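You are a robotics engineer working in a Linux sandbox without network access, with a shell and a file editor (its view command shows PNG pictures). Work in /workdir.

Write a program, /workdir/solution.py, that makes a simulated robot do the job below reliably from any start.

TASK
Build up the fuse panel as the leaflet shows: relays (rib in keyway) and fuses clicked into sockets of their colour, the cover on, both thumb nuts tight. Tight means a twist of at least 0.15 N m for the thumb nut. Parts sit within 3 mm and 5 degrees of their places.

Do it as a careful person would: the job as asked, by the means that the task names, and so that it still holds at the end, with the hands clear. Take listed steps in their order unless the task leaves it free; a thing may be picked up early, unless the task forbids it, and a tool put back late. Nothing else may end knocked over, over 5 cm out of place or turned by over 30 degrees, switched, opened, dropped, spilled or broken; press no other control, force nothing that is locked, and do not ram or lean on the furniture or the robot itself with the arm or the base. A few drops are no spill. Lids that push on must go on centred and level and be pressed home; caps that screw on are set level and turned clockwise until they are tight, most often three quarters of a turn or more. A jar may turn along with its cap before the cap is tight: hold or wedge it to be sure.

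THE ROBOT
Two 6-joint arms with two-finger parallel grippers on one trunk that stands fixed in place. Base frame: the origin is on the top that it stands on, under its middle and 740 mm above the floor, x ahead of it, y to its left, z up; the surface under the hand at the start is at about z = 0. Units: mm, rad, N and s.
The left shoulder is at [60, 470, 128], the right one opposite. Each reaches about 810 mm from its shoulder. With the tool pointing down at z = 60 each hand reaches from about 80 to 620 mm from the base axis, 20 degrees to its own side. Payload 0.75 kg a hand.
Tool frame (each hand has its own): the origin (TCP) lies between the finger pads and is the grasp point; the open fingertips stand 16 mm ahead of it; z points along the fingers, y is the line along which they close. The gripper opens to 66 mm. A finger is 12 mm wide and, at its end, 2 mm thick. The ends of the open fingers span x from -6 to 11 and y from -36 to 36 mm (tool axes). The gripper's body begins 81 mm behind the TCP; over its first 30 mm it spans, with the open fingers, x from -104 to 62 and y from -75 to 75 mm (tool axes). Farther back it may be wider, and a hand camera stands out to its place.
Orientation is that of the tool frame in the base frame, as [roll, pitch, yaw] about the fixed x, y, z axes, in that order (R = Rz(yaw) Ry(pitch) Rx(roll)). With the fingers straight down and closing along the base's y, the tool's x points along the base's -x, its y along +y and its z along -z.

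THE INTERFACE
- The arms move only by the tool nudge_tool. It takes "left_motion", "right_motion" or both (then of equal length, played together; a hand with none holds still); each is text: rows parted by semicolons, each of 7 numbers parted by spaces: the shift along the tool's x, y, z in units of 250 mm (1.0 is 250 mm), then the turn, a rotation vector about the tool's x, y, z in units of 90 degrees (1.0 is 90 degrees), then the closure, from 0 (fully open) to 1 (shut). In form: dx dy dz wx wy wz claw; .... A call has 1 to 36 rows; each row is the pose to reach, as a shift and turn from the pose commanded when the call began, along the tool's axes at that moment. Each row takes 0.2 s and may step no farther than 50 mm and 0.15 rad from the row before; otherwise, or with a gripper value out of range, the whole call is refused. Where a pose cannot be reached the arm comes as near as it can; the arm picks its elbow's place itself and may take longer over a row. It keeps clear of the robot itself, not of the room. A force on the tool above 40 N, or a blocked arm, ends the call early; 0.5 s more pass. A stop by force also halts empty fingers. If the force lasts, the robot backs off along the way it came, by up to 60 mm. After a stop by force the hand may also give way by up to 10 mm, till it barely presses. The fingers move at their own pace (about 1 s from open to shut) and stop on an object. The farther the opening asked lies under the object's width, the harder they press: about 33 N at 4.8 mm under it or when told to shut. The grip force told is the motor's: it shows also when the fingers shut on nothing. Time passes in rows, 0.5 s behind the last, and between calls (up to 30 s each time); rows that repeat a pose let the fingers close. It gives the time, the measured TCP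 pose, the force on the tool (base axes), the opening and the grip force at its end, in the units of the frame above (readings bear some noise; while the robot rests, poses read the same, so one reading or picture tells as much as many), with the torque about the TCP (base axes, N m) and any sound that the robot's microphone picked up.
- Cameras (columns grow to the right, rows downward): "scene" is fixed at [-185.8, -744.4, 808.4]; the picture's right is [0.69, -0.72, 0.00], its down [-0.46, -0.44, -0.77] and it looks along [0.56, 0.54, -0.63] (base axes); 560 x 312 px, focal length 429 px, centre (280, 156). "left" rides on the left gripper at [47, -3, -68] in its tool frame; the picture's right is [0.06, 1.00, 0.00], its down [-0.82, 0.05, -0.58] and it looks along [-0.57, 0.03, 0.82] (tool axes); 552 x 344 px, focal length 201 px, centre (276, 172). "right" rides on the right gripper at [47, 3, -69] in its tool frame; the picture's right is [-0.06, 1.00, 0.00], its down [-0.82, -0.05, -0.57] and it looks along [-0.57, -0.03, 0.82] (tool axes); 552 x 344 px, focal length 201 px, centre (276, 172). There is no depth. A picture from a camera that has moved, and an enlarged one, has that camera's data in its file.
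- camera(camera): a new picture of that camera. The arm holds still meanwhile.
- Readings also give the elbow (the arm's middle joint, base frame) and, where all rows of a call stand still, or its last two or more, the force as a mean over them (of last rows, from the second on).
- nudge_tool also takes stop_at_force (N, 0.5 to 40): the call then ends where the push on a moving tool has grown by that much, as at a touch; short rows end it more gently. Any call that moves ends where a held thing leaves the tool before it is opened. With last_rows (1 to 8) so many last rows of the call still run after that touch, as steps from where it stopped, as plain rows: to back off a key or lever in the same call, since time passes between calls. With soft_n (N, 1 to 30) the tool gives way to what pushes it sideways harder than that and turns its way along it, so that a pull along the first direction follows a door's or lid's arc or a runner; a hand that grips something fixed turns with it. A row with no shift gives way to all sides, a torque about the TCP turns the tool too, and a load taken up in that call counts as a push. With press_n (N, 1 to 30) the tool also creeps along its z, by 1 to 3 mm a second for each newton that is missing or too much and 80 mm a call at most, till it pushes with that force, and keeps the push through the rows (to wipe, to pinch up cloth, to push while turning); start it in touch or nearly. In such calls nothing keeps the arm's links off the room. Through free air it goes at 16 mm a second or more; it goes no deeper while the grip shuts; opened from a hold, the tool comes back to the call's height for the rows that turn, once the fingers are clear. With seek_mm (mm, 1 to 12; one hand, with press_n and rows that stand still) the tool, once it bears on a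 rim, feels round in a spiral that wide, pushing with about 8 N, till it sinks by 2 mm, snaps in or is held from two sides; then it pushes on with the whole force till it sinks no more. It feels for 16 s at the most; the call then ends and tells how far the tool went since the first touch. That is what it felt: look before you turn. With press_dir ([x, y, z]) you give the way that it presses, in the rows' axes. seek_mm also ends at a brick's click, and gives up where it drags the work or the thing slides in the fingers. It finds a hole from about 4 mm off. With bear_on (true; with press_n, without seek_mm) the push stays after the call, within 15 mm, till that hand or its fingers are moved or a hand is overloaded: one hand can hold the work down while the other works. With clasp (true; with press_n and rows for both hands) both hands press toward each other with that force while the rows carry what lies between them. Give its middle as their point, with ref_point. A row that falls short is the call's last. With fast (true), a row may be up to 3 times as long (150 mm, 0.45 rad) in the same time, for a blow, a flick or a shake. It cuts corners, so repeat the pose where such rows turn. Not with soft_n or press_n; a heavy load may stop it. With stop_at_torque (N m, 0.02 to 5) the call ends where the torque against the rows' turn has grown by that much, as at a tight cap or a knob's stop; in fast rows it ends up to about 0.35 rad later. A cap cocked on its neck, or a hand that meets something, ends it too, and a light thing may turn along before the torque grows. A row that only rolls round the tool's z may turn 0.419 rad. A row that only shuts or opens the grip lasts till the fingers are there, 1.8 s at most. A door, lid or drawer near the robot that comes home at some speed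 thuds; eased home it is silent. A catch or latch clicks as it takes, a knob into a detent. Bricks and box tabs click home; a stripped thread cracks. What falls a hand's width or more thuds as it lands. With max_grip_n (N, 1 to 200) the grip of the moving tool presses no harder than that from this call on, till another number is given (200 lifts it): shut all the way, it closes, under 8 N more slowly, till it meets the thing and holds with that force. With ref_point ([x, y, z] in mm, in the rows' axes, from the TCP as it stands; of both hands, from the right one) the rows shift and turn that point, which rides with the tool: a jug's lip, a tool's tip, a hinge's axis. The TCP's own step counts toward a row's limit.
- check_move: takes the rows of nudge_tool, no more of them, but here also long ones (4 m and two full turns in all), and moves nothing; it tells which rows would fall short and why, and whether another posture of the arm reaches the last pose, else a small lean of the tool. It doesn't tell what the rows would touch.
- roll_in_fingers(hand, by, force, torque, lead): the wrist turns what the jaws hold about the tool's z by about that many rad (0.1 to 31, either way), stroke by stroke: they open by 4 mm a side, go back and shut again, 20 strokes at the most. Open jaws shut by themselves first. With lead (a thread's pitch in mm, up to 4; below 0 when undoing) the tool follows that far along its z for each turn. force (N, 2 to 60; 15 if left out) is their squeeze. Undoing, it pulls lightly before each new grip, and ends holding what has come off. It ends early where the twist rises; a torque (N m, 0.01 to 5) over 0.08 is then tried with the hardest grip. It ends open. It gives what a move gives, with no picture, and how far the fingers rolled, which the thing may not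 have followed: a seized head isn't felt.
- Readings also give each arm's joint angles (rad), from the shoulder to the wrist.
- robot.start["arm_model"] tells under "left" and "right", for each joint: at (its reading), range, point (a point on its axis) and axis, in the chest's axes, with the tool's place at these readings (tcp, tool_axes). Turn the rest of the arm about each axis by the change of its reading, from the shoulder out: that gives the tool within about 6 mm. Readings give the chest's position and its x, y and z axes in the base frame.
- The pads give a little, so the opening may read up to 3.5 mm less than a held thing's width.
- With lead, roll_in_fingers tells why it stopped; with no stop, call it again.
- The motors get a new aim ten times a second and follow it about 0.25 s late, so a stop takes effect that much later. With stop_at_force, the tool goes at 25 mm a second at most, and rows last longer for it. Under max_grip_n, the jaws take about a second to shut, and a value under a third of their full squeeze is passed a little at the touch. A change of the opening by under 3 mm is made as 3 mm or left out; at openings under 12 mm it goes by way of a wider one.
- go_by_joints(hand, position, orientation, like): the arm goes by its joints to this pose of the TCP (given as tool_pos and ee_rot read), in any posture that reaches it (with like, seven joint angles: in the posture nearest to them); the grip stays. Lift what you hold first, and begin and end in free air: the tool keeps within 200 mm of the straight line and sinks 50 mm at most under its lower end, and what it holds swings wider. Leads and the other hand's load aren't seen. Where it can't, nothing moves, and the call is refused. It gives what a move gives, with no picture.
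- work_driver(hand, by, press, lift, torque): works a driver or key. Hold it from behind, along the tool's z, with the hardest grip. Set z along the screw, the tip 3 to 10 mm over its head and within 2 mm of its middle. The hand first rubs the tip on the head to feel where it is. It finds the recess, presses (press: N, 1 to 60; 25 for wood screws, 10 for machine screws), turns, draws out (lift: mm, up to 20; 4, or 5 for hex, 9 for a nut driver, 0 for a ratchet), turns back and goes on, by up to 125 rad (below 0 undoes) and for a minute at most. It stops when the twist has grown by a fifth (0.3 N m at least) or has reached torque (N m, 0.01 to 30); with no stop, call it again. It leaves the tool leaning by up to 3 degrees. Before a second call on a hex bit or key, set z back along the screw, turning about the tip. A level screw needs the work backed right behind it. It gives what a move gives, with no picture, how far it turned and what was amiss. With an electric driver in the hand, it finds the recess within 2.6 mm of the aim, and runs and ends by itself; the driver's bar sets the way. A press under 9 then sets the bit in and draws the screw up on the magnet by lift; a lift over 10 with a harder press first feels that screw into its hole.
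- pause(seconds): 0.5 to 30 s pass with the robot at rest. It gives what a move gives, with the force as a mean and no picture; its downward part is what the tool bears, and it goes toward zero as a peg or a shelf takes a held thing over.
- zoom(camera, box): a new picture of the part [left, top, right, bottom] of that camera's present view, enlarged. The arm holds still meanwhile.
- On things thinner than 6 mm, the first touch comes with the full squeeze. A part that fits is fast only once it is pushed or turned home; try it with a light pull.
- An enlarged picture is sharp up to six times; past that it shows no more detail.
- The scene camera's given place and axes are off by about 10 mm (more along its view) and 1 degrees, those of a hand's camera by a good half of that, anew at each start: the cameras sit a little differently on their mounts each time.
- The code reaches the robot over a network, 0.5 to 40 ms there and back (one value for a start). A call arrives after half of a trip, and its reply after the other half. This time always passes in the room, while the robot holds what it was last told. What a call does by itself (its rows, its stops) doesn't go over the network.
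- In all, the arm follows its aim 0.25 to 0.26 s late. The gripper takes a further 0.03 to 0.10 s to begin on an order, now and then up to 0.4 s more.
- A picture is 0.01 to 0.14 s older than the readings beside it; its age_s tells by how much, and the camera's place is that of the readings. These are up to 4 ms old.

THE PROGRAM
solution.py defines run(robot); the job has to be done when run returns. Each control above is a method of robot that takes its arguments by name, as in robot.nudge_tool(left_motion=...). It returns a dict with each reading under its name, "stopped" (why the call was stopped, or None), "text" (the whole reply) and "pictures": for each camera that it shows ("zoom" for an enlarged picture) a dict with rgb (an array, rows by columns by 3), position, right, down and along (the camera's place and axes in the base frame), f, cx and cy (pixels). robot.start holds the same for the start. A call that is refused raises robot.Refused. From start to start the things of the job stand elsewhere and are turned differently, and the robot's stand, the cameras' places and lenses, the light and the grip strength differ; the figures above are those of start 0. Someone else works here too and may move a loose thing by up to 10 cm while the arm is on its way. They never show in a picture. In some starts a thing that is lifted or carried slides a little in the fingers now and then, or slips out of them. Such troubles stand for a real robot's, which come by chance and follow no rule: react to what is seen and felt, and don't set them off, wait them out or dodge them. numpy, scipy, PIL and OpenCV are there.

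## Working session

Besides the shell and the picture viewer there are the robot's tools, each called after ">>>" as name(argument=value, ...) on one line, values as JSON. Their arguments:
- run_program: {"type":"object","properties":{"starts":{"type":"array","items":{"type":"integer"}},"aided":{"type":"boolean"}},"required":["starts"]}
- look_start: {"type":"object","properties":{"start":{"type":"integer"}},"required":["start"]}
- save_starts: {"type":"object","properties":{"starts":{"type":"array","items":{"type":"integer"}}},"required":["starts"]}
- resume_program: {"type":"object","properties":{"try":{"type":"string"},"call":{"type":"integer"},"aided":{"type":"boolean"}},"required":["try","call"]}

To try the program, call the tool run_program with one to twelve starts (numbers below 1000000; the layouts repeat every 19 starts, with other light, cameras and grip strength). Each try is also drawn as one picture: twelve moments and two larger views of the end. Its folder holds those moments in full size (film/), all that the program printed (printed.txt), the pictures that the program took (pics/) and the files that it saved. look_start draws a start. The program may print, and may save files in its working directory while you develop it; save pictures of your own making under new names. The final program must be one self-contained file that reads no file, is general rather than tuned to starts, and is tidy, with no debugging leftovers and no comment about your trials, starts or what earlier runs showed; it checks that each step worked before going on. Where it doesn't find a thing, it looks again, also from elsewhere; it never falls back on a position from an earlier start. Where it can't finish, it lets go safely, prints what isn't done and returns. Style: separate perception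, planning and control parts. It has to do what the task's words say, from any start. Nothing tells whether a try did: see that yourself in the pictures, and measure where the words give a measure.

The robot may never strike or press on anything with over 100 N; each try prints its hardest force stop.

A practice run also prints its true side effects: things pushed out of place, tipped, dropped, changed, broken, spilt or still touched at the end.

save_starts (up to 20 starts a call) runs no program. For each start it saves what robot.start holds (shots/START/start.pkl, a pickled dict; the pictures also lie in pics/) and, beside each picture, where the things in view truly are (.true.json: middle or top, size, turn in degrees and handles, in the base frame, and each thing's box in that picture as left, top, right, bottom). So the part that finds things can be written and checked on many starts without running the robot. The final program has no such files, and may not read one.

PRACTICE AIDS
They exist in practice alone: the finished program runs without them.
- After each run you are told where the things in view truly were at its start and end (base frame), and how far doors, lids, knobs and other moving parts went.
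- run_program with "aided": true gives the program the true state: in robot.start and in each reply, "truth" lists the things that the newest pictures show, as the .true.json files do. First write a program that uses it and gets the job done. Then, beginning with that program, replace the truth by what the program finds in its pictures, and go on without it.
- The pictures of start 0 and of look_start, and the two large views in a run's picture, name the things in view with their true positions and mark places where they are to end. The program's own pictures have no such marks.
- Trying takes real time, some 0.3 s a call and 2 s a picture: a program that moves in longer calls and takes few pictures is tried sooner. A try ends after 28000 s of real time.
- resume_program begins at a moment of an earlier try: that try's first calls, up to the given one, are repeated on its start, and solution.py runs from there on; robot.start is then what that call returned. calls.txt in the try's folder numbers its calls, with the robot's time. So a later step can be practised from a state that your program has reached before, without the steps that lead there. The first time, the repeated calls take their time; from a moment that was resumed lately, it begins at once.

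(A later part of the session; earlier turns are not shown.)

```bash
cd /workdir; cat src/4_perception.py
```

```text
# ======================================================================================
# Perception
# ======================================================================================

def camera_frame(picture):
    U, _, V = np.linalg.svd(np.column_stack([picture["right"], picture["down"], picture["along"]]))
    return frame(U @ V, picture["position"])


def chroma(rgb):
    return (rgb + 2) / (rgb.sum(-1, keepdims=True) + 6)


def table_gains(rgb):
    """Channel gains that give the green table top its reference hue."""
    rgb = rgb.astype(np.float32)
    shares = chroma(rgb)
    red, green, blue = np.moveaxis(shares, -1, 0)
    table = (green > red + 0.04) & (green > blue) & (red > 0.22) & (rgb.sum(-1) > 200)
    if table.sum() < 500:
        return np.ones(3, np.float32)
    return (TABLE_SHARES / np.median(shares[table], 0)).astype(np.float32)


def ramp(value, zero, one):
    return np.clip((value - zero) / (one - zero), 0, 1)


def tint(rgb):
    """Hue and saturation as the angle and the length of a complex number."""
    red, green, blue = np.moveaxis(chroma(rgb) - GREY_SHARES, -1, 0)
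    return (red - green) * np.float32(0.707) + (red + green - 2 * blue) * np.complex64(0.408j)


def greyness(rgb):
    """1 for grey or white pixels, 0 for the table top and for coloured ones."""
    t = tint(rgb)
    return ramp(-t.real, 0.04, 0.018) * ramp(abs(t), 0.09, 0.05)


def likeness(rgb, colour, vivid=1.0):
    """How well each pixel matches a colour, from 0 to 1; with vivid below 1, paler shades count too."""
    if colour == "table":
        t = tint(rgb)
        return ramp(-t.real, 0.026, 0.042) * ramp(abs(t), 0.17, 0.13) * ramp(rgb.max(-1), 35, 55)
    if colour == "white":
        return greyness(rgb) * ramp(rgb.min(-1), 70, 120)
    if colour == "dark":
        return np.maximum(greyness(rgb) * ramp(rgb.max(-1), 135, 100), ramp(rgb.max(-1), 55, 35))
    hue, least, tolerance = HUES[colour]
    t = tint(rgb) * np.complex64(np.exp(-1j * deg(hue)))
    return (ramp(t.real, 0.65 * least * vivid, 1.35 * least * vivid) * ramp(rgb.max(-1), 20, 40)
            * ramp(abs(np.angle(t, deg=True)), tolerance + 5, tolerance - 5))


def disc(diameter):
    return cv2.getStructuringElement(cv2.MORPH_ELLIPSE, (int(diameter) | 1,) * 2)


def patches(rgb, colour, scale):
    """The likeness to a colour, with the print on coloured parts filled in; scale is in pixels a mm."""
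    plain = likeness(rgb, colour).astype(np.float32)
    return cv2.morphologyEx(plain, cv2.MORPH_CLOSE, disc(6 * scale)) if colour in HUES else plain


def contrast(rgb, colour):
    """An image whose value falls outward across the outline of a thing of that colour."""
    return -np.log(rgb.max(-1) + 10) if colour == "dark" else likeness(rgb, colour)


def sample(image, uv):
    uv = uv.astype(np.float32)
    return cv2.remap(image, uv[..., 0], uv[..., 1], cv2.INTER_LINEAR, borderMode=cv2.BORDER_REPLICATE)


class View:
    """A picture, balanced on the table's colour and brightness, and the pinhole camera that took it."""

    def __init__(self, picture, pose, gains):
        self.rgb = picture["rgb"].astype(np.float32) * gains
        coarse = self.rgb[::6, ::6]
        table = likeness(coarse, "table") > 0.8
        if table.mean() > 0.05:
            self.rgb *= np.clip(160 / np.median(coarse[table][:, 1]), 0.6, 1.8)
        self.f = picture["f"]
        self.centre = np.array([picture["cx"], picture["cy"]]) - 0.5
        self.size = np.array(self.rgb.shape[1::-1])
        self.pose = pose
        self.clear = np.ones(self.rgb.shape[:2], np.float32)

    @property
    def eye(self):
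        return self.pose[:3, 3]

    def depth(self, points):
        return (points - self.eye) @ self.pose[:3, 2]

    def pixels(self, points):
        local = apply(inv(self.pose), points)
        return self.centre + self.f * local[..., :2] / np.maximum(local[..., 2:], 1e-3)

    def holds(self, uv, border=0):
        return ((uv >= border) & (uv <= self.size - 1 - border)).all(-1)

    def rays(self, uv):
        slope = (np.asarray(uv, float) - self.centre) / self.f
        return np.concatenate([slope, np.ones_like(slope[..., :1])], -1) @ self.pose[:3, :3].T

    def on_level(self, uv, height):
        rays = self.rays(uv)
        return self.eye + rays * (height - self.eye[2]) / np.minimum(rays[..., 2:], -1e-3)

    def paint(self, image, corners, value):
        """Fill the silhouette of a convex solid."""
        corners = corners[self.depth(corners) > 5]
        if len(corners) > 2:
            hull = cv2.convexHull(np.round(np.clip(self.pixels(corners), -1e4, 1e4) * 16).astype(np.int32))
            cv2.fillConvexPoly(image, hull, value, cv2.LINE_8, 4)

    def hide(self, corners):
        """Leave out of account what a convex solid covers."""
        self.paint(self.clear, corners, 0)

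    def without(self, hulls):
        """A copy in which the given convex solids are hidden too."""
        view = copy.copy(self)
        view.clear = self.clear.copy()
        for corners in hulls:
            view.hide(corners)
        return view

    def hide_fingers(self):
        sections = finger_sections(self.width)
        for side, (a, b) in itertools.product((-1, 1), zip(sections, sections[1:])):
            self.hide(apply(self.tool, np.vstack([a, b]) * [1, side, 1]))

    def spotlight(self, point, radius, cell):
        """The surroundings of a point as a camera turned toward it would see them, at cell mm a pixel."""
        spot = copy.copy(self)
        toward = (point - self.eye) / norm(point - self.eye)
        across = np.cross(self.pose[:3, 1], toward)
        across /= norm(across)
        spot.pose = frame(np.column_stack([across, np.cross(toward, across), toward]), self.eye)
        half, spot.cell = int(radius / cell), cell
        spot.f, spot.centre, spot.size = norm(point - self.eye) / cell, np.array([half, half]), np.full(2, 2 * half + 1)
        uv = self.pixels(self.eye + spot.rays(np.stack(np.meshgrid(*map(np.arange, spot.size)), -1)))
        shrink = min(int(self.f / spot.f) | 1, 9)
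        spot.rgb = sample(cv2.blur(self.rgb, (shrink, shrink)), uv)
        spot.clear = sample(self.clear, uv) * self.holds(uv)
        return spot

    def shows(self, point, radius=22):
        """The share of a point's surroundings that is in the picture and not hidden."""
        return self.spotlight(point, radius, 3.0).clear.mean() if self.depth(point) > 30 else 0.0

    def box_around(self, points, margin):
        """The part of the picture, of the picture's own shape, that holds the points."""
        uv = np.atleast_2d(self.pixels(points))
        pad = margin * self.f / max(np.mean(self.depth(points)), 20)
        low, high = np.clip(uv.min(0) - pad, 0, self.size), np.clip(uv.max(0) + pad, 0, self.size)
        span = self.size * np.clip(((high - low) / self.size).max(), 1 / 6, 1)
        corner = np.clip((low + high - span) / 2, 0, self.size - span)
        return [float(v) for v in (*corner, *(corner + span))]


# ---- fitting an outline to the edges in pictures

def find_steps(image, uv, outward, reach):
    """Along each outward normal: the offset and the height of the nearest strong fall in the image."""
    span = int(np.ceil(reach.max())) + 3
    t = np.arange(-span, span + 1.0)
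    along = outward[:, None, ::-1] * [1, -1]
    line = uv[:, None] + t[None, :, None] * outward[:, None]
    profile = sum(sample(image, line + side * along) for side in (-1.2, 0, 1.2)) / 3
    fall = (profile[:, :-4] + 2 * profile[:, 1:-3] - 2 * profile[:, 3:-1] - profile[:, 4:]) / 3
    t = t[2:-2]
    peak = np.zeros(fall.shape, bool)
    peak[:, 1:-1] = (fall[:, 1:-1] >= fall[:, :-2]) & (fall[:, 1:-1] > fall[:, 2:])
    merit = fall * peak * np.exp(-0.5 * (t / reach[:, None]) ** 2) * (abs(t) <= reach[:, None])
    best, rows = np.clip(merit.argmax(1), 1, len(t) - 2), np.arange(len(uv))
    a, b, c = fall[rows, best - 1], fall[rows, best], fall[rows, best + 1]
    offset = t[best] + np.clip(0.5 * (a - c) / np.minimum(a - 2 * b + c, -1e-6), -0.5, 0.5)
    return offset, np.where(merit[rows, best] > 0, b, 0)


def edge_planes(view, image, pose, outline, reach, least):
    """Matches outline points to edges. Gives the points, their planes through the eye, and how many were tried."""
    points, tangents, outward = outline
    placed = apply(pose, points)
    uv = view.pixels(placed)
    along = view.pixels(apply(pose, points + 0.1 * tangents)) - uv
    normal = along[:, ::-1] * [1, -1] / (norm(along)[:, None] + 1e-9)
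    out = view.pixels(apply(pose, points + 0.1 * outward)) - uv
    normal *= np.where((out * normal).sum(1) < 0, -1, 1)[:, None]
    seen = view.holds(uv, 3) & (view.depth(placed) > 20) & (sample(view.clear, uv[None])[0] > 0.9)
    if not seen.any():
        return np.zeros((0, 3)), np.zeros((0, 4)), 0
    points, uv, normal = points[seen], uv[seen], normal[seen]
    offset, height = find_steps(image, uv, normal, np.clip(reach * view.f / view.depth(placed[seen]), 2, 60))
    edge = uv + offset[:, None] * normal
    planes = np.c_[normal, -((edge - view.centre) * normal).sum(1) / view.f] @ view.pose[:3, :3].T
    planes /= norm(planes)[:, None]
    found = height > least
    return points[found], np.c_[planes, -planes @ view.eye][found], int(seen.sum())


class Fit:
    """The pose near `guess` at which an outline lies on the edges of one or more pictures.

    layers are pairs of a view and an image whose value falls outward across the outline;
    outline(view, pose) gives points, tangents and outward directions in the thing's frame;
    prior is the information that holds the pose at the guess.
    """

    def __init__(self, layers, outline, guess, reaches, prior, least):
        pose = guess.copy()
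        for reach in reaches:
            found = [edge_planes(view, image, pose, outline(view, pose), reach, least) for view, image in layers]
            points, planes = np.vstack([f[0] for f in found]), np.vstack([f[1] for f in found])
            for round_ in range(4):
                miss = (apply(pose, points) * planes[:, :3]).sum(1) + planes[:, 3]
                local = planes[:, :3] @ pose[:3, :3]
                J = np.c_[local, np.cross(points, local)]
                scale = max(0.15, reach / 2 / (1 + round_))
                weight = 1 / (1 + (miss / scale) ** 2) ** 2 / max(scale, 0.3) ** 2
                self.information = (J * weight[:, None]).T @ J
                pull = J.T @ (weight * miss) + prior @ untwist(inv(guess) @ pose)
                pose = pose @ twist(-np.linalg.solve(self.information + prior, pull))
        self.pose = pose
        self.matched = int((abs(miss) < max(0.4, 0.6 * reaches[-1])).sum())
        self.share = self.matched / max(sum(f[2] for f in found), 1)


# ---- things of a known shape

def silhouette(corners, step=1.5):
    """The outline function of a convex solid."""
    def outline(view, pose):
        ring = corners[cv2.convexHull(view.pixels(apply(pose, corners)).astype(np.float32), returnPoints=False)[:, 0]]
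        rows = []
        for a, b in zip(ring, np.roll(ring, 1, 0)):
            count = int(norm(b - a) / step)
            rows += [(a + (b - a) * (k + 0.5) / count, b - a) for k in range(count)]
        points, tangents = (np.array(column) for column in zip(*rows))
        return points, tangents / norm(tangents)[:, None], (points - corners.mean(0)) / 10
    return outline


def evidence(spot, colour):
    """Per pixel of a spotlight: how like the body's colour, metal and something dark it is, and whether it counts."""
    body = patches(spot.rgb, colour, 1 / spot.cell)
    grey = greyness(spot.rgb) * (1 - body * (colour in HUES))
    maps = [body, grey, likeness(spot.rgb, "dark"), np.ones_like(spot.clear)]
    return (np.stack(maps, -1) * spot.clear[..., None]).astype(np.float32)


# Rows: elsewhere, body, metal, dark trimming, around the metal, around the body, faces that mirror the table.
TEMPLATE_WEIGHTS = np.float32([[0, 0, 0, 0], [1, 0, 0, -0.45], [0, 0.7, 0, -0.3], [0, 0, 1.5, -0.6],
                               [-0.3, -0.25, 0, 0], [-0.7, 0, 0, 0], [0.4, 0, 0, -0.1]])


def template(view, kind, pose, rim):
    """Per pixel, what the evidence counts if the thing is at that pose."""
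    label = np.zeros(view.size[::-1], np.uint8)
    eye = apply(inv(pose), view.eye)
    front = [(eye - box.pose[:3, 3]) @ outward > -abs(box.half @ outward) for box, _, outward in kind.trimmings]
    grazed = [side for side in (X, -X, Y, -Y, Z, -Z) if 0 < eye @ side - abs(side) @ kind.size / 2 < 0.4 * norm(eye)]
    for layer in (False, None, True):
        if layer is None:
            view.paint(label, apply(pose, kind.body), 1)
            for side in grazed:
                view.paint(label, apply(pose, kind.body[kind.body @ side > abs(side) @ kind.size / 2 - 0.1]), 6)
        for (box, look, _), in_front in zip(kind.trimmings, front):
            if layer is not None and in_front == layer:
                view.paint(label, apply(pose, box.corners()), 2 if look == "metal" else 3)
    brush = np.ones((2 * rim + 1,) * 2, np.uint8)
    for inside, around in (([2], 4), ([1, 6], 5)):
        label[(cv2.dilate(np.uint8(np.isin(label, inside)), brush) > 0) & (label == 0)] = around
    return TEMPLATE_WEIGHTS[label]


def level_prior(pose, height, tilt):
    """Information that holds a thing at its height and level, each within the given spread."""
    up = pose[2, :3]
    prior = np.eye(6) * 1e-3
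    prior[:3, :3] += np.outer(up, up) / height ** 2
    prior[3:, 3:] += (np.eye(3) - np.outer(up, up)) / tilt ** 2
    return prior


def fit_thing(views, thing, prior, reaches=(3, 1.5, 0.8)):
    layers = [(view, cv2.GaussianBlur(contrast(view.rgb, thing.colour), (0, 0), 0.8)) for view in views]
    return Fit(layers, silhouette(thing.kind.body), thing.pose, reaches, prior, 0.2)


def agreement(view, thing, cell=0.5):
    """The area (mm2) that speaks for the thing at its pose, and its share of the most there could be."""
    spot = view.spotlight(thing.place, thing.kind.radius + 5, cell)
    weights = template(spot, thing.kind, thing.pose, int(2.5 / cell))
    seen = (weights * evidence(spot, thing.colour)).sum()
    return seen * cell ** 2, seen / max(np.maximum(weights.sum(-1), 0).sum(), 1)


class Matcher:
    """Slides the templates of a kind of thing over the surroundings of a point."""

    def __init__(self, view, point, colour, kind, leeway):
        self.kind = kind
        self.wide, self.narrow = (view.spotlight(point, kind.radius + 5 + extra, 1.0) for extra in (leeway, 0))
        self.maps = evidence(self.wide, colour)

    def match(self, pose):
        """For the thing at a pose on the line of sight: the best score, and the pose shifted there on its level."""
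        scores = cv2.matchTemplate(self.maps, template(self.narrow, self.kind, pose, 3), cv2.TM_CCORR)
        _, score, _, corner = cv2.minMaxLoc(scores)
        return score, frame(pose[:3, :3], self.wide.on_level(self.narrow.centre + corner, pose[2, 3]))
< truncated lines 319-452 >
...]:
                normals = hull.equations[[one, other], :3]
                a, b = corners[np.intersect1d(hull.simplices[one], hull.simplices[other])]
                count = round(norm(b - a) / 2) * (normals[0] @ normals[1] < 0.9)
                rows += [(a + (b - a) * (k + 0.5) / count, (b - a) / norm(b - a), *normals) for k in range(count)]
    return tuple(np.array(column, np.float32) for column in zip(*rows))


def lasting_edges(views):
    """Thin edges that all the views have in common, upright ones and level ones; strong ones count 1."""
    maps = []
    for upright in (1, 0):
        smooth = [cv2.GaussianBlur(np.log(view.rgb + 12), (0, 0), 2.5 - 1.3 * upright, sigmaY=1.2 + 0.6 * upright)
                  for view in views]
        slope = np.min([norm(cv2.Sobel(image, -1, upright, 1 - upright)) / 8 for image in smooth], 0)
        crest = slope >= cv2.dilate(slope, np.ones((3 - 2 * upright, 1 + 2 * upright)))
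        maps.append(crest * slope ** 2 / (slope ** 2 + 0.013 ** 2))
    return maps


class HandFit:
    """The pose in the tool's frame at which a held thing shows, and the share of its edges that fit there.

    The views are of the same part of the picture, with the hand in different places, so the
    background drops out. The thing may have slid along the pads and swung about the closing line.
    """

    # Blur (mm), candidates kept, then steps and their numbers: swing (degrees), across, sideways, along the sight.
    SEARCH = ((0.5, 6, (4, 0.7, 0.8, 3), (8, 14, 2, 1)), (0.3, 3, (1.5, 0.3, 0.3, 1), (2, 2, 2, 2)),
              (0.18, 1, (0.6, 0.12, 0.15, 0.4), (2, 2, 1, 2)))

    def __init__(self, views, load):
        self.load, self.lens = load, copy.copy(views[-1])
        self.lens.pose = inv(self.lens.tool) @ self.lens.pose
        sight = (load.place - self.lens.eye) * [1, 0, 1]
        self.axes = np.array([np.cross(Y, sight) / norm(sight), Y, sight / norm(sight)])
        edges, scale = lasting_edges(views), self.lens.f / self.lens.depth(load.place)
        coloured = cv2.blur(np.mean([likeness(view.rgb, load.colour, 0.5) for view in views], 0), (5, 5))
        self.coloured = 0.4 + 0.6 * ramp(cv2.dilate(coloured, np.ones((int(2 * scale) | 1,) * 2)), 0.1, 0.6)
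        best = [(0.0, 0.0, 0.0, np.zeros(3))]
        for blur, keep, steps, counts in self.SEARCH:
            self.edges = [np.minimum(cv2.GaussianBlur(one, (0, 0), blur * scale) * 2.5 * blur * scale, 1) for one in edges]
            swings, *lines = [np.arange(-n, n + 1) * step for step, n in zip(steps, counts)]
            grid = np.stack(np.meshgrid(*lines), -1).reshape(-1, 3)
            found = [self.best_shift(swing + by, shift + grid) for _, _, swing, shift in best for by in deg(swings)]
            best = sorted(found, key=lambda one: -one[0])[:keep]
        _, self.share, swing, shift = best[0]
        self.pose = frame(rot(Y, swing) @ load.pose[:3, :3], load.place + shift @ self.axes)

    def best_shift(self, swing, shifts):
        """The best of the shifts for the thing swung by an angle: merit, share, swing and shift."""
        points, tangents, *normals = creases(self.load.kind)
        R, places = rot(Y, swing) @ self.load.pose[:3, :3], self.load.place + shifts @ self.axes
        toward = ((self.lens.eye - places) @ R)[:, None].astype(np.float32) - points
        half = self.load.kind.size / 2 - 0.3
        ends = np.array([(side * half - points) / (toward + 1e-6) for side in (-1, 1)])
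        enters, leaves = ends.min(0).max(-1), ends.max(0).min(-1)
        seen = np.logical_or(*((toward * normal).sum(-1) > 0 for normal in normals)) & ((enters > leaves) | (leaves < 0.02))
        weight = seen * norm(np.cross(toward, tangents)) / norm(toward)
        uv = self.lens.pixels(places[:, None] + points @ R.T)
        found = np.where(abs(tangents @ R[1]) > 0.7, sample(self.edges[1], uv), sample(self.edges[0], uv))
        found *= np.where((abs(points) < half + 0.4).all(1), sample(self.coloured, uv), 0.7)
        odd = np.minimum(norm(shifts / [3, 0.8, 1.5]) ** 2 + (swing / deg(4)) ** 2, 9 + norm(shifts / [6, 0.8, 3]) ** 2)
        merit = ((found - 0.35) * weight).sum(1) - odd / 2
        k = merit.argmax()
        return merit[k], found[k] @ weight[k] / weight[k].sum(), swing, shifts[k]


# ---- big things, found by where they cover the table

class Chart:
    """What the views tell of each cell of the table top: whether one saw it bare, and how white it looked."""

    CELL, LOW, HIGH = 3.0, np.array([-60, -800]), np.array([840, 720])

    def __init__(self, views):
        axes = [np.arange(low, high, self.CELL) for low, high in zip(self.LOW, self.HIGH)]
        grid = np.stack(np.meshgrid(*axes, [0], indexing="ij"), -1)[:, :, 0]
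        self.bare, self.white, count = (np.zeros(grid.shape[:2], np.float32) for _ in range(3))
        for view in views:
            uv = view.pixels(grid)
            seen = np.float32(sample(view.clear, uv) * view.holds(uv) * (view.depth(grid) > 30))
            rgb = cv2.blur(view.rgb, (3, 3))
            bare = cv2.morphologyEx(likeness(rgb, "table"), cv2.MORPH_OPEN, np.ones((7, 7)))
            self.bare = np.maximum(self.bare, seen * sample(bare, uv))
            self.white += seen * sample(likeness(rgb, "white"), uv)
            count += seen
        self.white /= np.maximum(count, 1)
        self.seen = count > 0.5

    def cells(self, points):
        """Points as columns and rows for OpenCV."""
        return np.round((points[:, 1::-1] - self.LOW[::-1]) / self.CELL).astype(np.int32)

    def points(self, cells):
        return np.reshape(cells, (-1, 2))[:, ::-1] * self.CELL + self.LOW

    def table(self):
        """The outline of the table top."""
        bare = cv2.morphologyEx(np.uint8(self.bare > 0.6), cv2.MORPH_OPEN, np.ones((5, 5)))
        _, labels, stats, _ = cv2.connectedComponentsWithStats(bare)
        large = stats[:, cv2.CC_STAT_AREA] > 0.2 * stats[1:, cv2.CC_STAT_AREA].max()
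        return np.float32(self.points(cv2.convexHull(cv2.findNonZero(np.uint8(large[labels] * bare)))))

    def search(self, kind, turns):
        """The white thing whose footprint best covers the table, with bare table around it."""
        half, best = int(kind.radius / self.CELL) + 8, (-np.inf, None)
        maps = np.dstack([self.white - self.bare, self.bare])
        maps = cv2.copyMakeBorder(maps, half, half, half, half, cv2.BORDER_CONSTANT)
        offsets = np.stack(np.mgrid[-half:half + 1, -half:half + 1], -1) * self.CELL
        for turn in turns:
            beyond = (abs(offsets @ rot(Z, turn)[:2, :2]) - kind.size[:2] / 2).max(-1)
            inside, around = (beyond < 0) & (beyond > -24), (beyond > 0) & (beyond < 15)
            weights = np.float32(np.dstack([inside / inside.sum(), around / around.sum()]))
            _, score, _, cell = cv2.minMaxLoc(cv2.matchTemplate(maps, weights, cv2.TM_CCORR))
            if score > best[0]:
                best = score, frame(rot(Z, turn), [*self.points(cell)[0], kind.rests[0][1]])
        return Thing(kind, "white", best[1], best[0])

    def explain(self, corners):
        """Strike out the cells under a convex solid."""
        for layer in (self.white, self.seen.view(np.uint8)):
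            cv2.fillConvexPoly(layer, cv2.convexHull(self.cells(corners)), 0)

    def clutter(self, table):
        """Tall boxes over the patches of the table that are covered by something unknown."""
        covered = cv2.fillConvexPoly(np.zeros(self.seen.shape, np.uint8), self.cells(table), 1)
        covered = cv2.morphologyEx(covered * self.seen * (self.bare < 0.3), cv2.MORPH_OPEN, np.ones((11, 11)))
        patches = [self.points(c) for c in cv2.findContours(covered, cv2.RETR_EXTERNAL, cv2.CHAIN_APPROX_SIMPLE)[0]]
        return [Box((*patch.min(0) - 10, 0), (*patch.max(0) + 10, 260)) for patch in patches]


def fit_footprint(views, thing):
    """The pose at which a big thing's outline parts it from the bare table."""
    skin = np.vstack([box.skin(30) for box in thing.boxes()])
    near = [view for view in views if (view.holds(view.pixels(skin)) & (view.depth(skin) > 30)).any()]
    layers = [(view, cv2.GaussianBlur(1 - likeness(view.rgb, "table"), (0, 0), 1.0)) for view in near]
    if not layers:
        return thing.pose
    prior = level_prior(thing.pose, 0.01, 1e-4) + np.diag([0.3, 0.3, 0, 0, 0, 3e4])
    return Fit(layers, silhouette(thing.kind.body, 6), thing.pose, (8, 5, 3), prior, 0.3).pose


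# ---- the panel

def label_outline():
    rows = []
    for socket in SOCKETS:
        a, b = socket.label_half
        for side in (-1, 1):
            rows += [(socket.label + [side * a, u * b, 0], Y, side * X) for u in np.linspace(-0.85, 0.85, 8)]
            rows += [(socket.label + [u * a, side * b, 0], X, side * Y) for u in np.linspace(-0.6, 0.6, 4)]
    return tuple(np.array(column) for column in zip(*rows))


LABEL_OUTLINE = label_outline()


def search_panel(view, guess, span, turns):
    """A rough pose of the panel, from the pattern of its coloured labels within span of the guess."""
    cell, sockets = 2.0, SOCKETS
    half = np.array([160, 160]) + span
    grid = np.stack(np.meshgrid(*[np.arange(-h, h + 1, cell) for h in half], [0], indexing="ij"), -1)[:, :, 0]
    uv = view.pixels(apply(guess, grid))
    flat = sample(view.rgb, uv) * view.holds(uv)[..., None]
    maps = {}
    for colour in {socket.colour for socket in sockets}:
        patch = cv2.blur(likeness(flat, colour), (13, 4))
        maps[colour] = patch - np.maximum(np.roll(patch, 6, 0), np.roll(patch, -6, 0))
    labels, n = np.array([socket.label for socket in sockets]), int(span / cell)
    best, cells = -np.inf, None
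    for turn, scale in itertools.product(turns, (0.85, 0.92, 1.0, 1.08, 1.16)):
        index = np.round((scale * (labels @ rot(Z, turn).T)[:, :2] + half) / cell).astype(int)
        score = sum(maps[s.colour][i - n:i + n + 1, j - n:j + n + 1] for (i, j), s in zip(index, sockets))
        if score.max() > best:
            best, cells = score.max(), index + np.unravel_index(score.argmax(), score.shape) - n
    model, seen = [], []
    for (i, j), socket in zip(cells, sockets):
        window = np.s_[max(i - 4, 0):i + 5, max(j - 6, 0):j + 7]
        patch = maps[socket.colour][window]
        if patch.max() > 0.2:
            weight = np.clip(patch - 0.7 * patch.max(), 0, None)[..., None]
            model.append(socket.label)
            seen.append(view.pixels(apply(guess, (weight * grid[window]).sum((0, 1)) / weight.sum())))
    if len(model) < 6:
        return None
    model, seen = np.array(model), np.array(seen)
    size = view.depth(guess[:3, 3]) / view.f

    def miss(v):
        off = (view.pixels(apply(guess @ twist(v), model)) - seen) * size
        return np.r_[off.ravel(), v * [0.005, 0.005, 0.1, 15, 15, 3]]

    start = np.r_[(cells * cell - half - labels[:, :2]).mean(0), 0, 0, 0, 0]
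    return guess @ twist(least_squares(miss, start, loss="soft_l1").x)


def fit_labels(views, guess, reaches, prior=np.eye(6) * 1e-4):
    layers = [(view, np.minimum(2 * view.rgb.max(2) - view.rgb.min(2), 255)) for view in views]
    return Fit(layers, lambda view, pose: LABEL_OUTLINE, guess, reaches, prior, 25)


def fingertip_outline(width):
    """The edges of both fingertips that stand out in the hand camera's picture."""
    upper, lower = np.array([8.16, width / 2 + 0.2, 16.0]), np.array([-2.0, width / 2 + 0.3, 16.07])
    outer, inner = np.array([0.207, 0.421, -1]), np.array([-0.419, 0.133, -1])
    rows = [(upper + 1.75 * Y + back * outer, outer, X) for back in range(2, 19, 2)]
    rows += [(lower + back * inner, inner, -Y) for back in range(2, 19, 2)]
    rows += [(upper + share * (lower - upper), X, -Y) for share in np.linspace(0.2, 0.8, 6)]
    return tuple(np.vstack([column, np.array(column) * [1, -1, 1]]) for column in zip(*rows))


def fit_fingertips(view):
    """Where the tool's frame shows in a view of the open fingers."""
    outline, image = fingertip_outline(view.width), -np.sqrt(view.rgb.mean(2))
    prior = np.diag([0.003] * 3 + [1e4] * 3)
    fits = [Fit([(view, image)], lambda view, pose: outline, view.tool @ frame(p=np.array(shift)), (6, 4, 2, 1, 0.6), prior, 1.0)
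            for shift in [(0, 0, 0), (-6, 0, 8), (6, 0, -8), (-10, 0, 15), (0, 7, 0), (0, -7, 0), (6, 0, 4), (-6, 0, -4)]]
    return max(fits, key=lambda fit: fit.matched)


class Calibration:
    """Solves for both arms' joint offsets and camera mounts, and the panel's place.

    It is fed with fits of the panel's labels and of the fingertips.
    """

    SPREAD = np.r_[[0.04] * 6, [7.0] * 3, [0.012] * 3]
    NOISE = np.diag(np.r_[[0.3] * 3, [0.0015] * 3] ** 2)

    def __init__(self, arms):
        self.arms, self.records = list(arms), []
        self.place, self.has_panel = np.zeros(3), False

    @property
    def panel(self):
        return frame(rot(Z, self.place[2]), [self.place[0], self.place[1], PANEL_HEIGHT])

    def add(self, arm, view, fit, of_panel=True):
        if of_panel and not self.has_panel:
            self.place = np.r_[fit.pose[:2, 3], np.arctan2(fit.pose[1, 0], fit.pose[0, 0])]
            self.has_panel = True
        spread = 8 * np.linalg.inv(fit.information + np.eye(6) * 1e-4) + self.NOISE
        self.records.append((arm, view.read, inv(view.pose) @ fit.pose, np.linalg.inv(spread), of_panel))
        for patience in (3000, 300, 30, 12):
            self.improve(patience)

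    def improve(self, patience):
        """One Gauss-Newton step; records that miss by much more than patience (chi square) count little."""
        state = np.r_[self.place, *[np.r_[arm.offsets, arm.mount_error] for arm in self.arms]]
        prior = np.r_[0, 0, 0, np.tile(self.SPREAD ** -2, len(self.arms))]
        normal, pull = np.diag(prior + 1e-9), prior * state
        for arm, read, seen, information, of_panel in self.records:
            points, axes, tool = arm.chain.links(read + arm.offsets)
            camera = tool @ arm.mount @ twist(arm.mount_error)
            target = self.panel if of_panel else tool
            miss = untwist(inv(camera @ seen) @ target)
            own, R, origin = camera[:3, :3].T, target[:3, :3], target[:3, 3]
            J = np.zeros((len(state), 6))
            first = 3 + 12 * self.arms.index(arm)
            if of_panel:
                J[0, :3], J[1, :3], J[2, 3:] = X, Y, Z
                J[first:first + 6] = -np.c_[np.cross(axes, origin - points), axes]
            J[first + 6:first + 12] = -np.vstack([np.c_[own, 0 * own], np.c_[np.cross(own, origin - camera[:3, 3]), own]])
            J = np.c_[J[:, :3] @ R, J[:, 3:] @ R]
            weight = information / (1 + miss @ information @ miss / patience)
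            normal, pull = normal + J @ weight @ J.T, pull + J @ weight @ miss
        state -= np.linalg.solve(normal, pull)
        self.place = state[:3]
        for k, arm in enumerate(self.arms):
            arm.offsets, arm.mount_error = state[3 + 12 * k:9 + 12 * k], state[9 + 12 * k:15 + 12 * k]
```

```bash
cd /workdir; sed -n 315,456p src/4_perception.py
```

```text
        """For the thing at a pose on the line of sight: the best score, and the pose shifted there on its level."""
        scores = cv2.matchTemplate(self.maps, template(self.narrow, self.kind, pose, 3), cv2.TM_CCORR)
        _, score, _, corner = cv2.minMaxLoc(scores)
        return score, frame(pose[:3, :3], self.wide.on_level(self.narrow.centre + corner, pose[2, 3]))


def settle_on_edges(view, thing):
    """Refine the pose of a thing that rests on a level; returns the area that speaks for it."""
    spot = view.spotlight(thing.place, thing.kind.radius + 12, 0.33)
    thing.pose = fit_thing([spot], thing, level_prior(thing.pose, 0.15, 0.01), (4, 2, 1)).pose
    area, thing.score = agreement(view, thing)
    return area


def relay_print():
    """The two lines printed on a relay's top, at two pixels a mm. The rib lies below them."""
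    lines = []
    for words in ("12 V", "40 A"):
        ink = cv2.putText(np.zeros((200, 500), np.uint8), words, (30, 150), cv2.FONT_HERSHEY_SIMPLEX, 4, 255, 18)
        x, y, width, height = cv2.boundingRect(ink)
        lines.append(np.pad(cv2.resize(ink[y:y + height, x:x + width], (32, 12), interpolation=cv2.INTER_AREA), 2))
    return cv2.GaussianBlur(np.float32(np.vstack(lines)), (0, 0), 1.0)


RELAY_PRINT = relay_print()


def read_print(view, thing):
    """Turn a relay about its z as its print tells. Returns how well that shows, or None if its top cannot be seen."""
    top = apply(thing.pose, thing.kind.size / 2 * Z)
    if thing.kind is not RELAY or (view.eye - top) @ thing.pose[:3, 2] < 0.45 * norm(view.eye - top) or view.shows(top, 10) < 0.9:
        return None
    spot, steps = view.spotlight(top, 18, 0.5), np.arange(-11.5, 12, 0.5)
    face = np.stack(np.meshgrid(steps, steps, [0], indexing="ij"), -1)[:, :, 0]
    ink = sample(spot.rgb[..., 1], spot.pixels(top + face @ thing.pose[:3, :3].T)) * (-1 if thing.colour == "white" else 1)
    ink = cv2.GaussianBlur(ink, (0, 0), 0.8) - cv2.GaussianBlur(ink, (0, 0), 8)
    matches = [cv2.matchTemplate(ink, np.rot90(RELAY_PRINT, k).copy(), cv2.TM_CCOEFF_NORMED).max() for k in range(4)]
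    if max(matches) > 0.68:
        thing.pose = thing.pose @ frame(rot(Z, np.argmax(matches) * np.pi / 2))
    return max(matches)


def rests_along(view, point, kind, supports):
    """The ways a thing can rest on the line of sight to a point, on the table or on one of the supports."""
    uv = view.pixels(point)
    for R, height, odds in kind.rests:
        middle = view.on_level(uv, height)
        if all(support.beside(middle) > -5 for support in supports):
            yield R, middle, odds
        for support in supports:
            sunk = kind.size[2] / 2 if R is UP else height
            middle = view.on_level(uv, support.corners()[:, 2].max() + sunk)
            if support.beside(middle) < (12 if R is UP else 3):
                yield R, middle, 0.95 if R is UP else min(odds, 0.92)


def locate(view, point, colour, kinds, supports=()):
    """The thing of that colour and of one of the kinds that best explains the view near a point, or None."""
    found = []
    for kind in kinds:
        matcher = Matcher(view, point, colour, kind, 16)
        for R, middle, odds in rests_along(view, point, kind, supports):
            yaws = np.arange(0, kind.period if abs(R[2, 2]) > 0.9 else 2 * np.pi, deg(15))
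            best = sorted((matcher.match(frame(rot(Z, yaw) @ R, middle)) for yaw in yaws), key=lambda one: -one[0])
            found += [(score * odds, odds, Thing(kind, colour, pose)) for score, pose in best[:3 if odds == 1 else 1]]
    rated = []
    for rank, (_, odds, thing) in enumerate(sorted(found, key=lambda one: -one[0])):
        if rank < 5 or thing.pose[2, 2] > 0.9:
            area = settle_on_edges(view, thing)
            rated.append((area * odds * (1 + 0.35 * ramp(read_print(view, thing) or 0, 0.45, 0.7)), thing))
    return max(rated, key=lambda one: one[0], default=(0, None))[1]


def find_again(view, thing):
    """The thing as a close view shows it, near where it was and turned much the same; or None.

    Glare lowers the score, but a thing that has gone scores below zero. A part that shows well
    also tells its height by its size, and a relay tells by its print where its rib is.
    """
    again = Thing(thing.kind, thing.colour, Matcher(view, thing.place, thing.colour, thing.kind, 14).match(thing.pose)[1])
    settle_on_edges(view, again)
    distance, angle = gap(again.pose, thing.pose)
    if again.score < 0 or distance > (13 if again.score > 0.5 else 5) or angle > deg(15 if again.score > 0.5 else 5):
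        return None
    if again.score > 0.65 and thing.kind in (FUSE, RELAY):
        spot = view.spotlight(again.place, thing.kind.radius + 12, 0.2)
        fit = fit_thing([spot], again, level_prior(again.pose, 10, 0.003), (1.5, 1, 0.6))
        if fit.share > 0.7 and gap(fit.pose, again.pose)[0] < 10:
            again.pose = between(again.pose, fit.pose, 0.8)
    legible = read_print(view, again)
    return again if legible is None or legible > 0.6 else None


def blobs(view, colour, height, table):
    """Patches of a colour that could be things on the table: how good the view of each is, and its point."""
    scale = view.f / (view.eye[2] - height)
    mask = np.uint8(patches(view.rgb, colour, scale) * view.clear > 0.5)
    mask = cv2.morphologyEx(mask, cv2.MORPH_OPEN, disc(scale * (10 if colour == "white" else 6)))
    _, _, stats, centres = cv2.connectedComponentsWithStats(mask)
    for area, uv in zip(stats[1:, cv2.CC_STAT_AREA], centres[1:]):
        point = view.on_level(uv, height)
        area *= (view.depth(point) / view.f) ** 2 * view.depth(point) / norm(point - view.eye)
        if 110 < area < 4000 and cv2.pointPolygonTest(table, point[:2], True) > 12:
            steep = (view.eye[2] - height) / norm(point - view.eye)
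            yield steep + view.shows(point, 30) + min(area, 500) / 2000, point


def find_things(views, colour, kinds, table, supports=()):
    """All things of a colour and of the given kinds that the views show within the table's outline."""
    found, misses = [], []
    height = kinds[0].rests[0][1] + 4
    candidates = [(quality, point, view) for view in views for quality, point in blobs(view, colour, height, table)]
    for _, point, view in sorted(candidates, key=lambda one: -one[0]):
        for _ in range(3):
            rest = view.without([corners for thing in found for corners in thing.hulls(3)])
            spot = rest.spotlight(point, 32, 1.0)
            left = (likeness(spot.rgb, colour) * spot.clear).sum()
            known = any(norm(thing.place - point) < 25 for thing in found)
            if left < (330 if known else 100) or sum(norm(miss - point) < 15 for miss in misses) > 1:
                break
            thing = locate(rest, point, colour, kinds, supports)
            if thing is None or thing.score < 0.45 or any(norm(thing.place - other.place) < 18 for other in found):
                misses.append(point)
                break
            found.append(thing)
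    return found


# ---- a thing in the fingers

@functools.cache
def creases(kind):
    """Points along the edges of a body and its blades: place, direction, and the normals of the two faces."""
    rows = []
    for corners in [kind.body] + [box.corners() for box, _, _ in kind.trimmings if kind is FUSE]:
        hull = ConvexHull(corners)
        for one, others in enumerate(hull.neighbors):
            for other in others[others > one]:
                normals = hull.equations[[one, other], :3]
                a, b = corners[np.intersect1d(hull.simplices[one], hull.simplices[other])]
                count = round(norm(b - a) / 2) * (normals[0] @ normals[1] < 0.9)
                rows += [(a + (b - a) * (k + 0.5) / count, (b - a) / norm(b - a), *normals) for k in range(count)]
```

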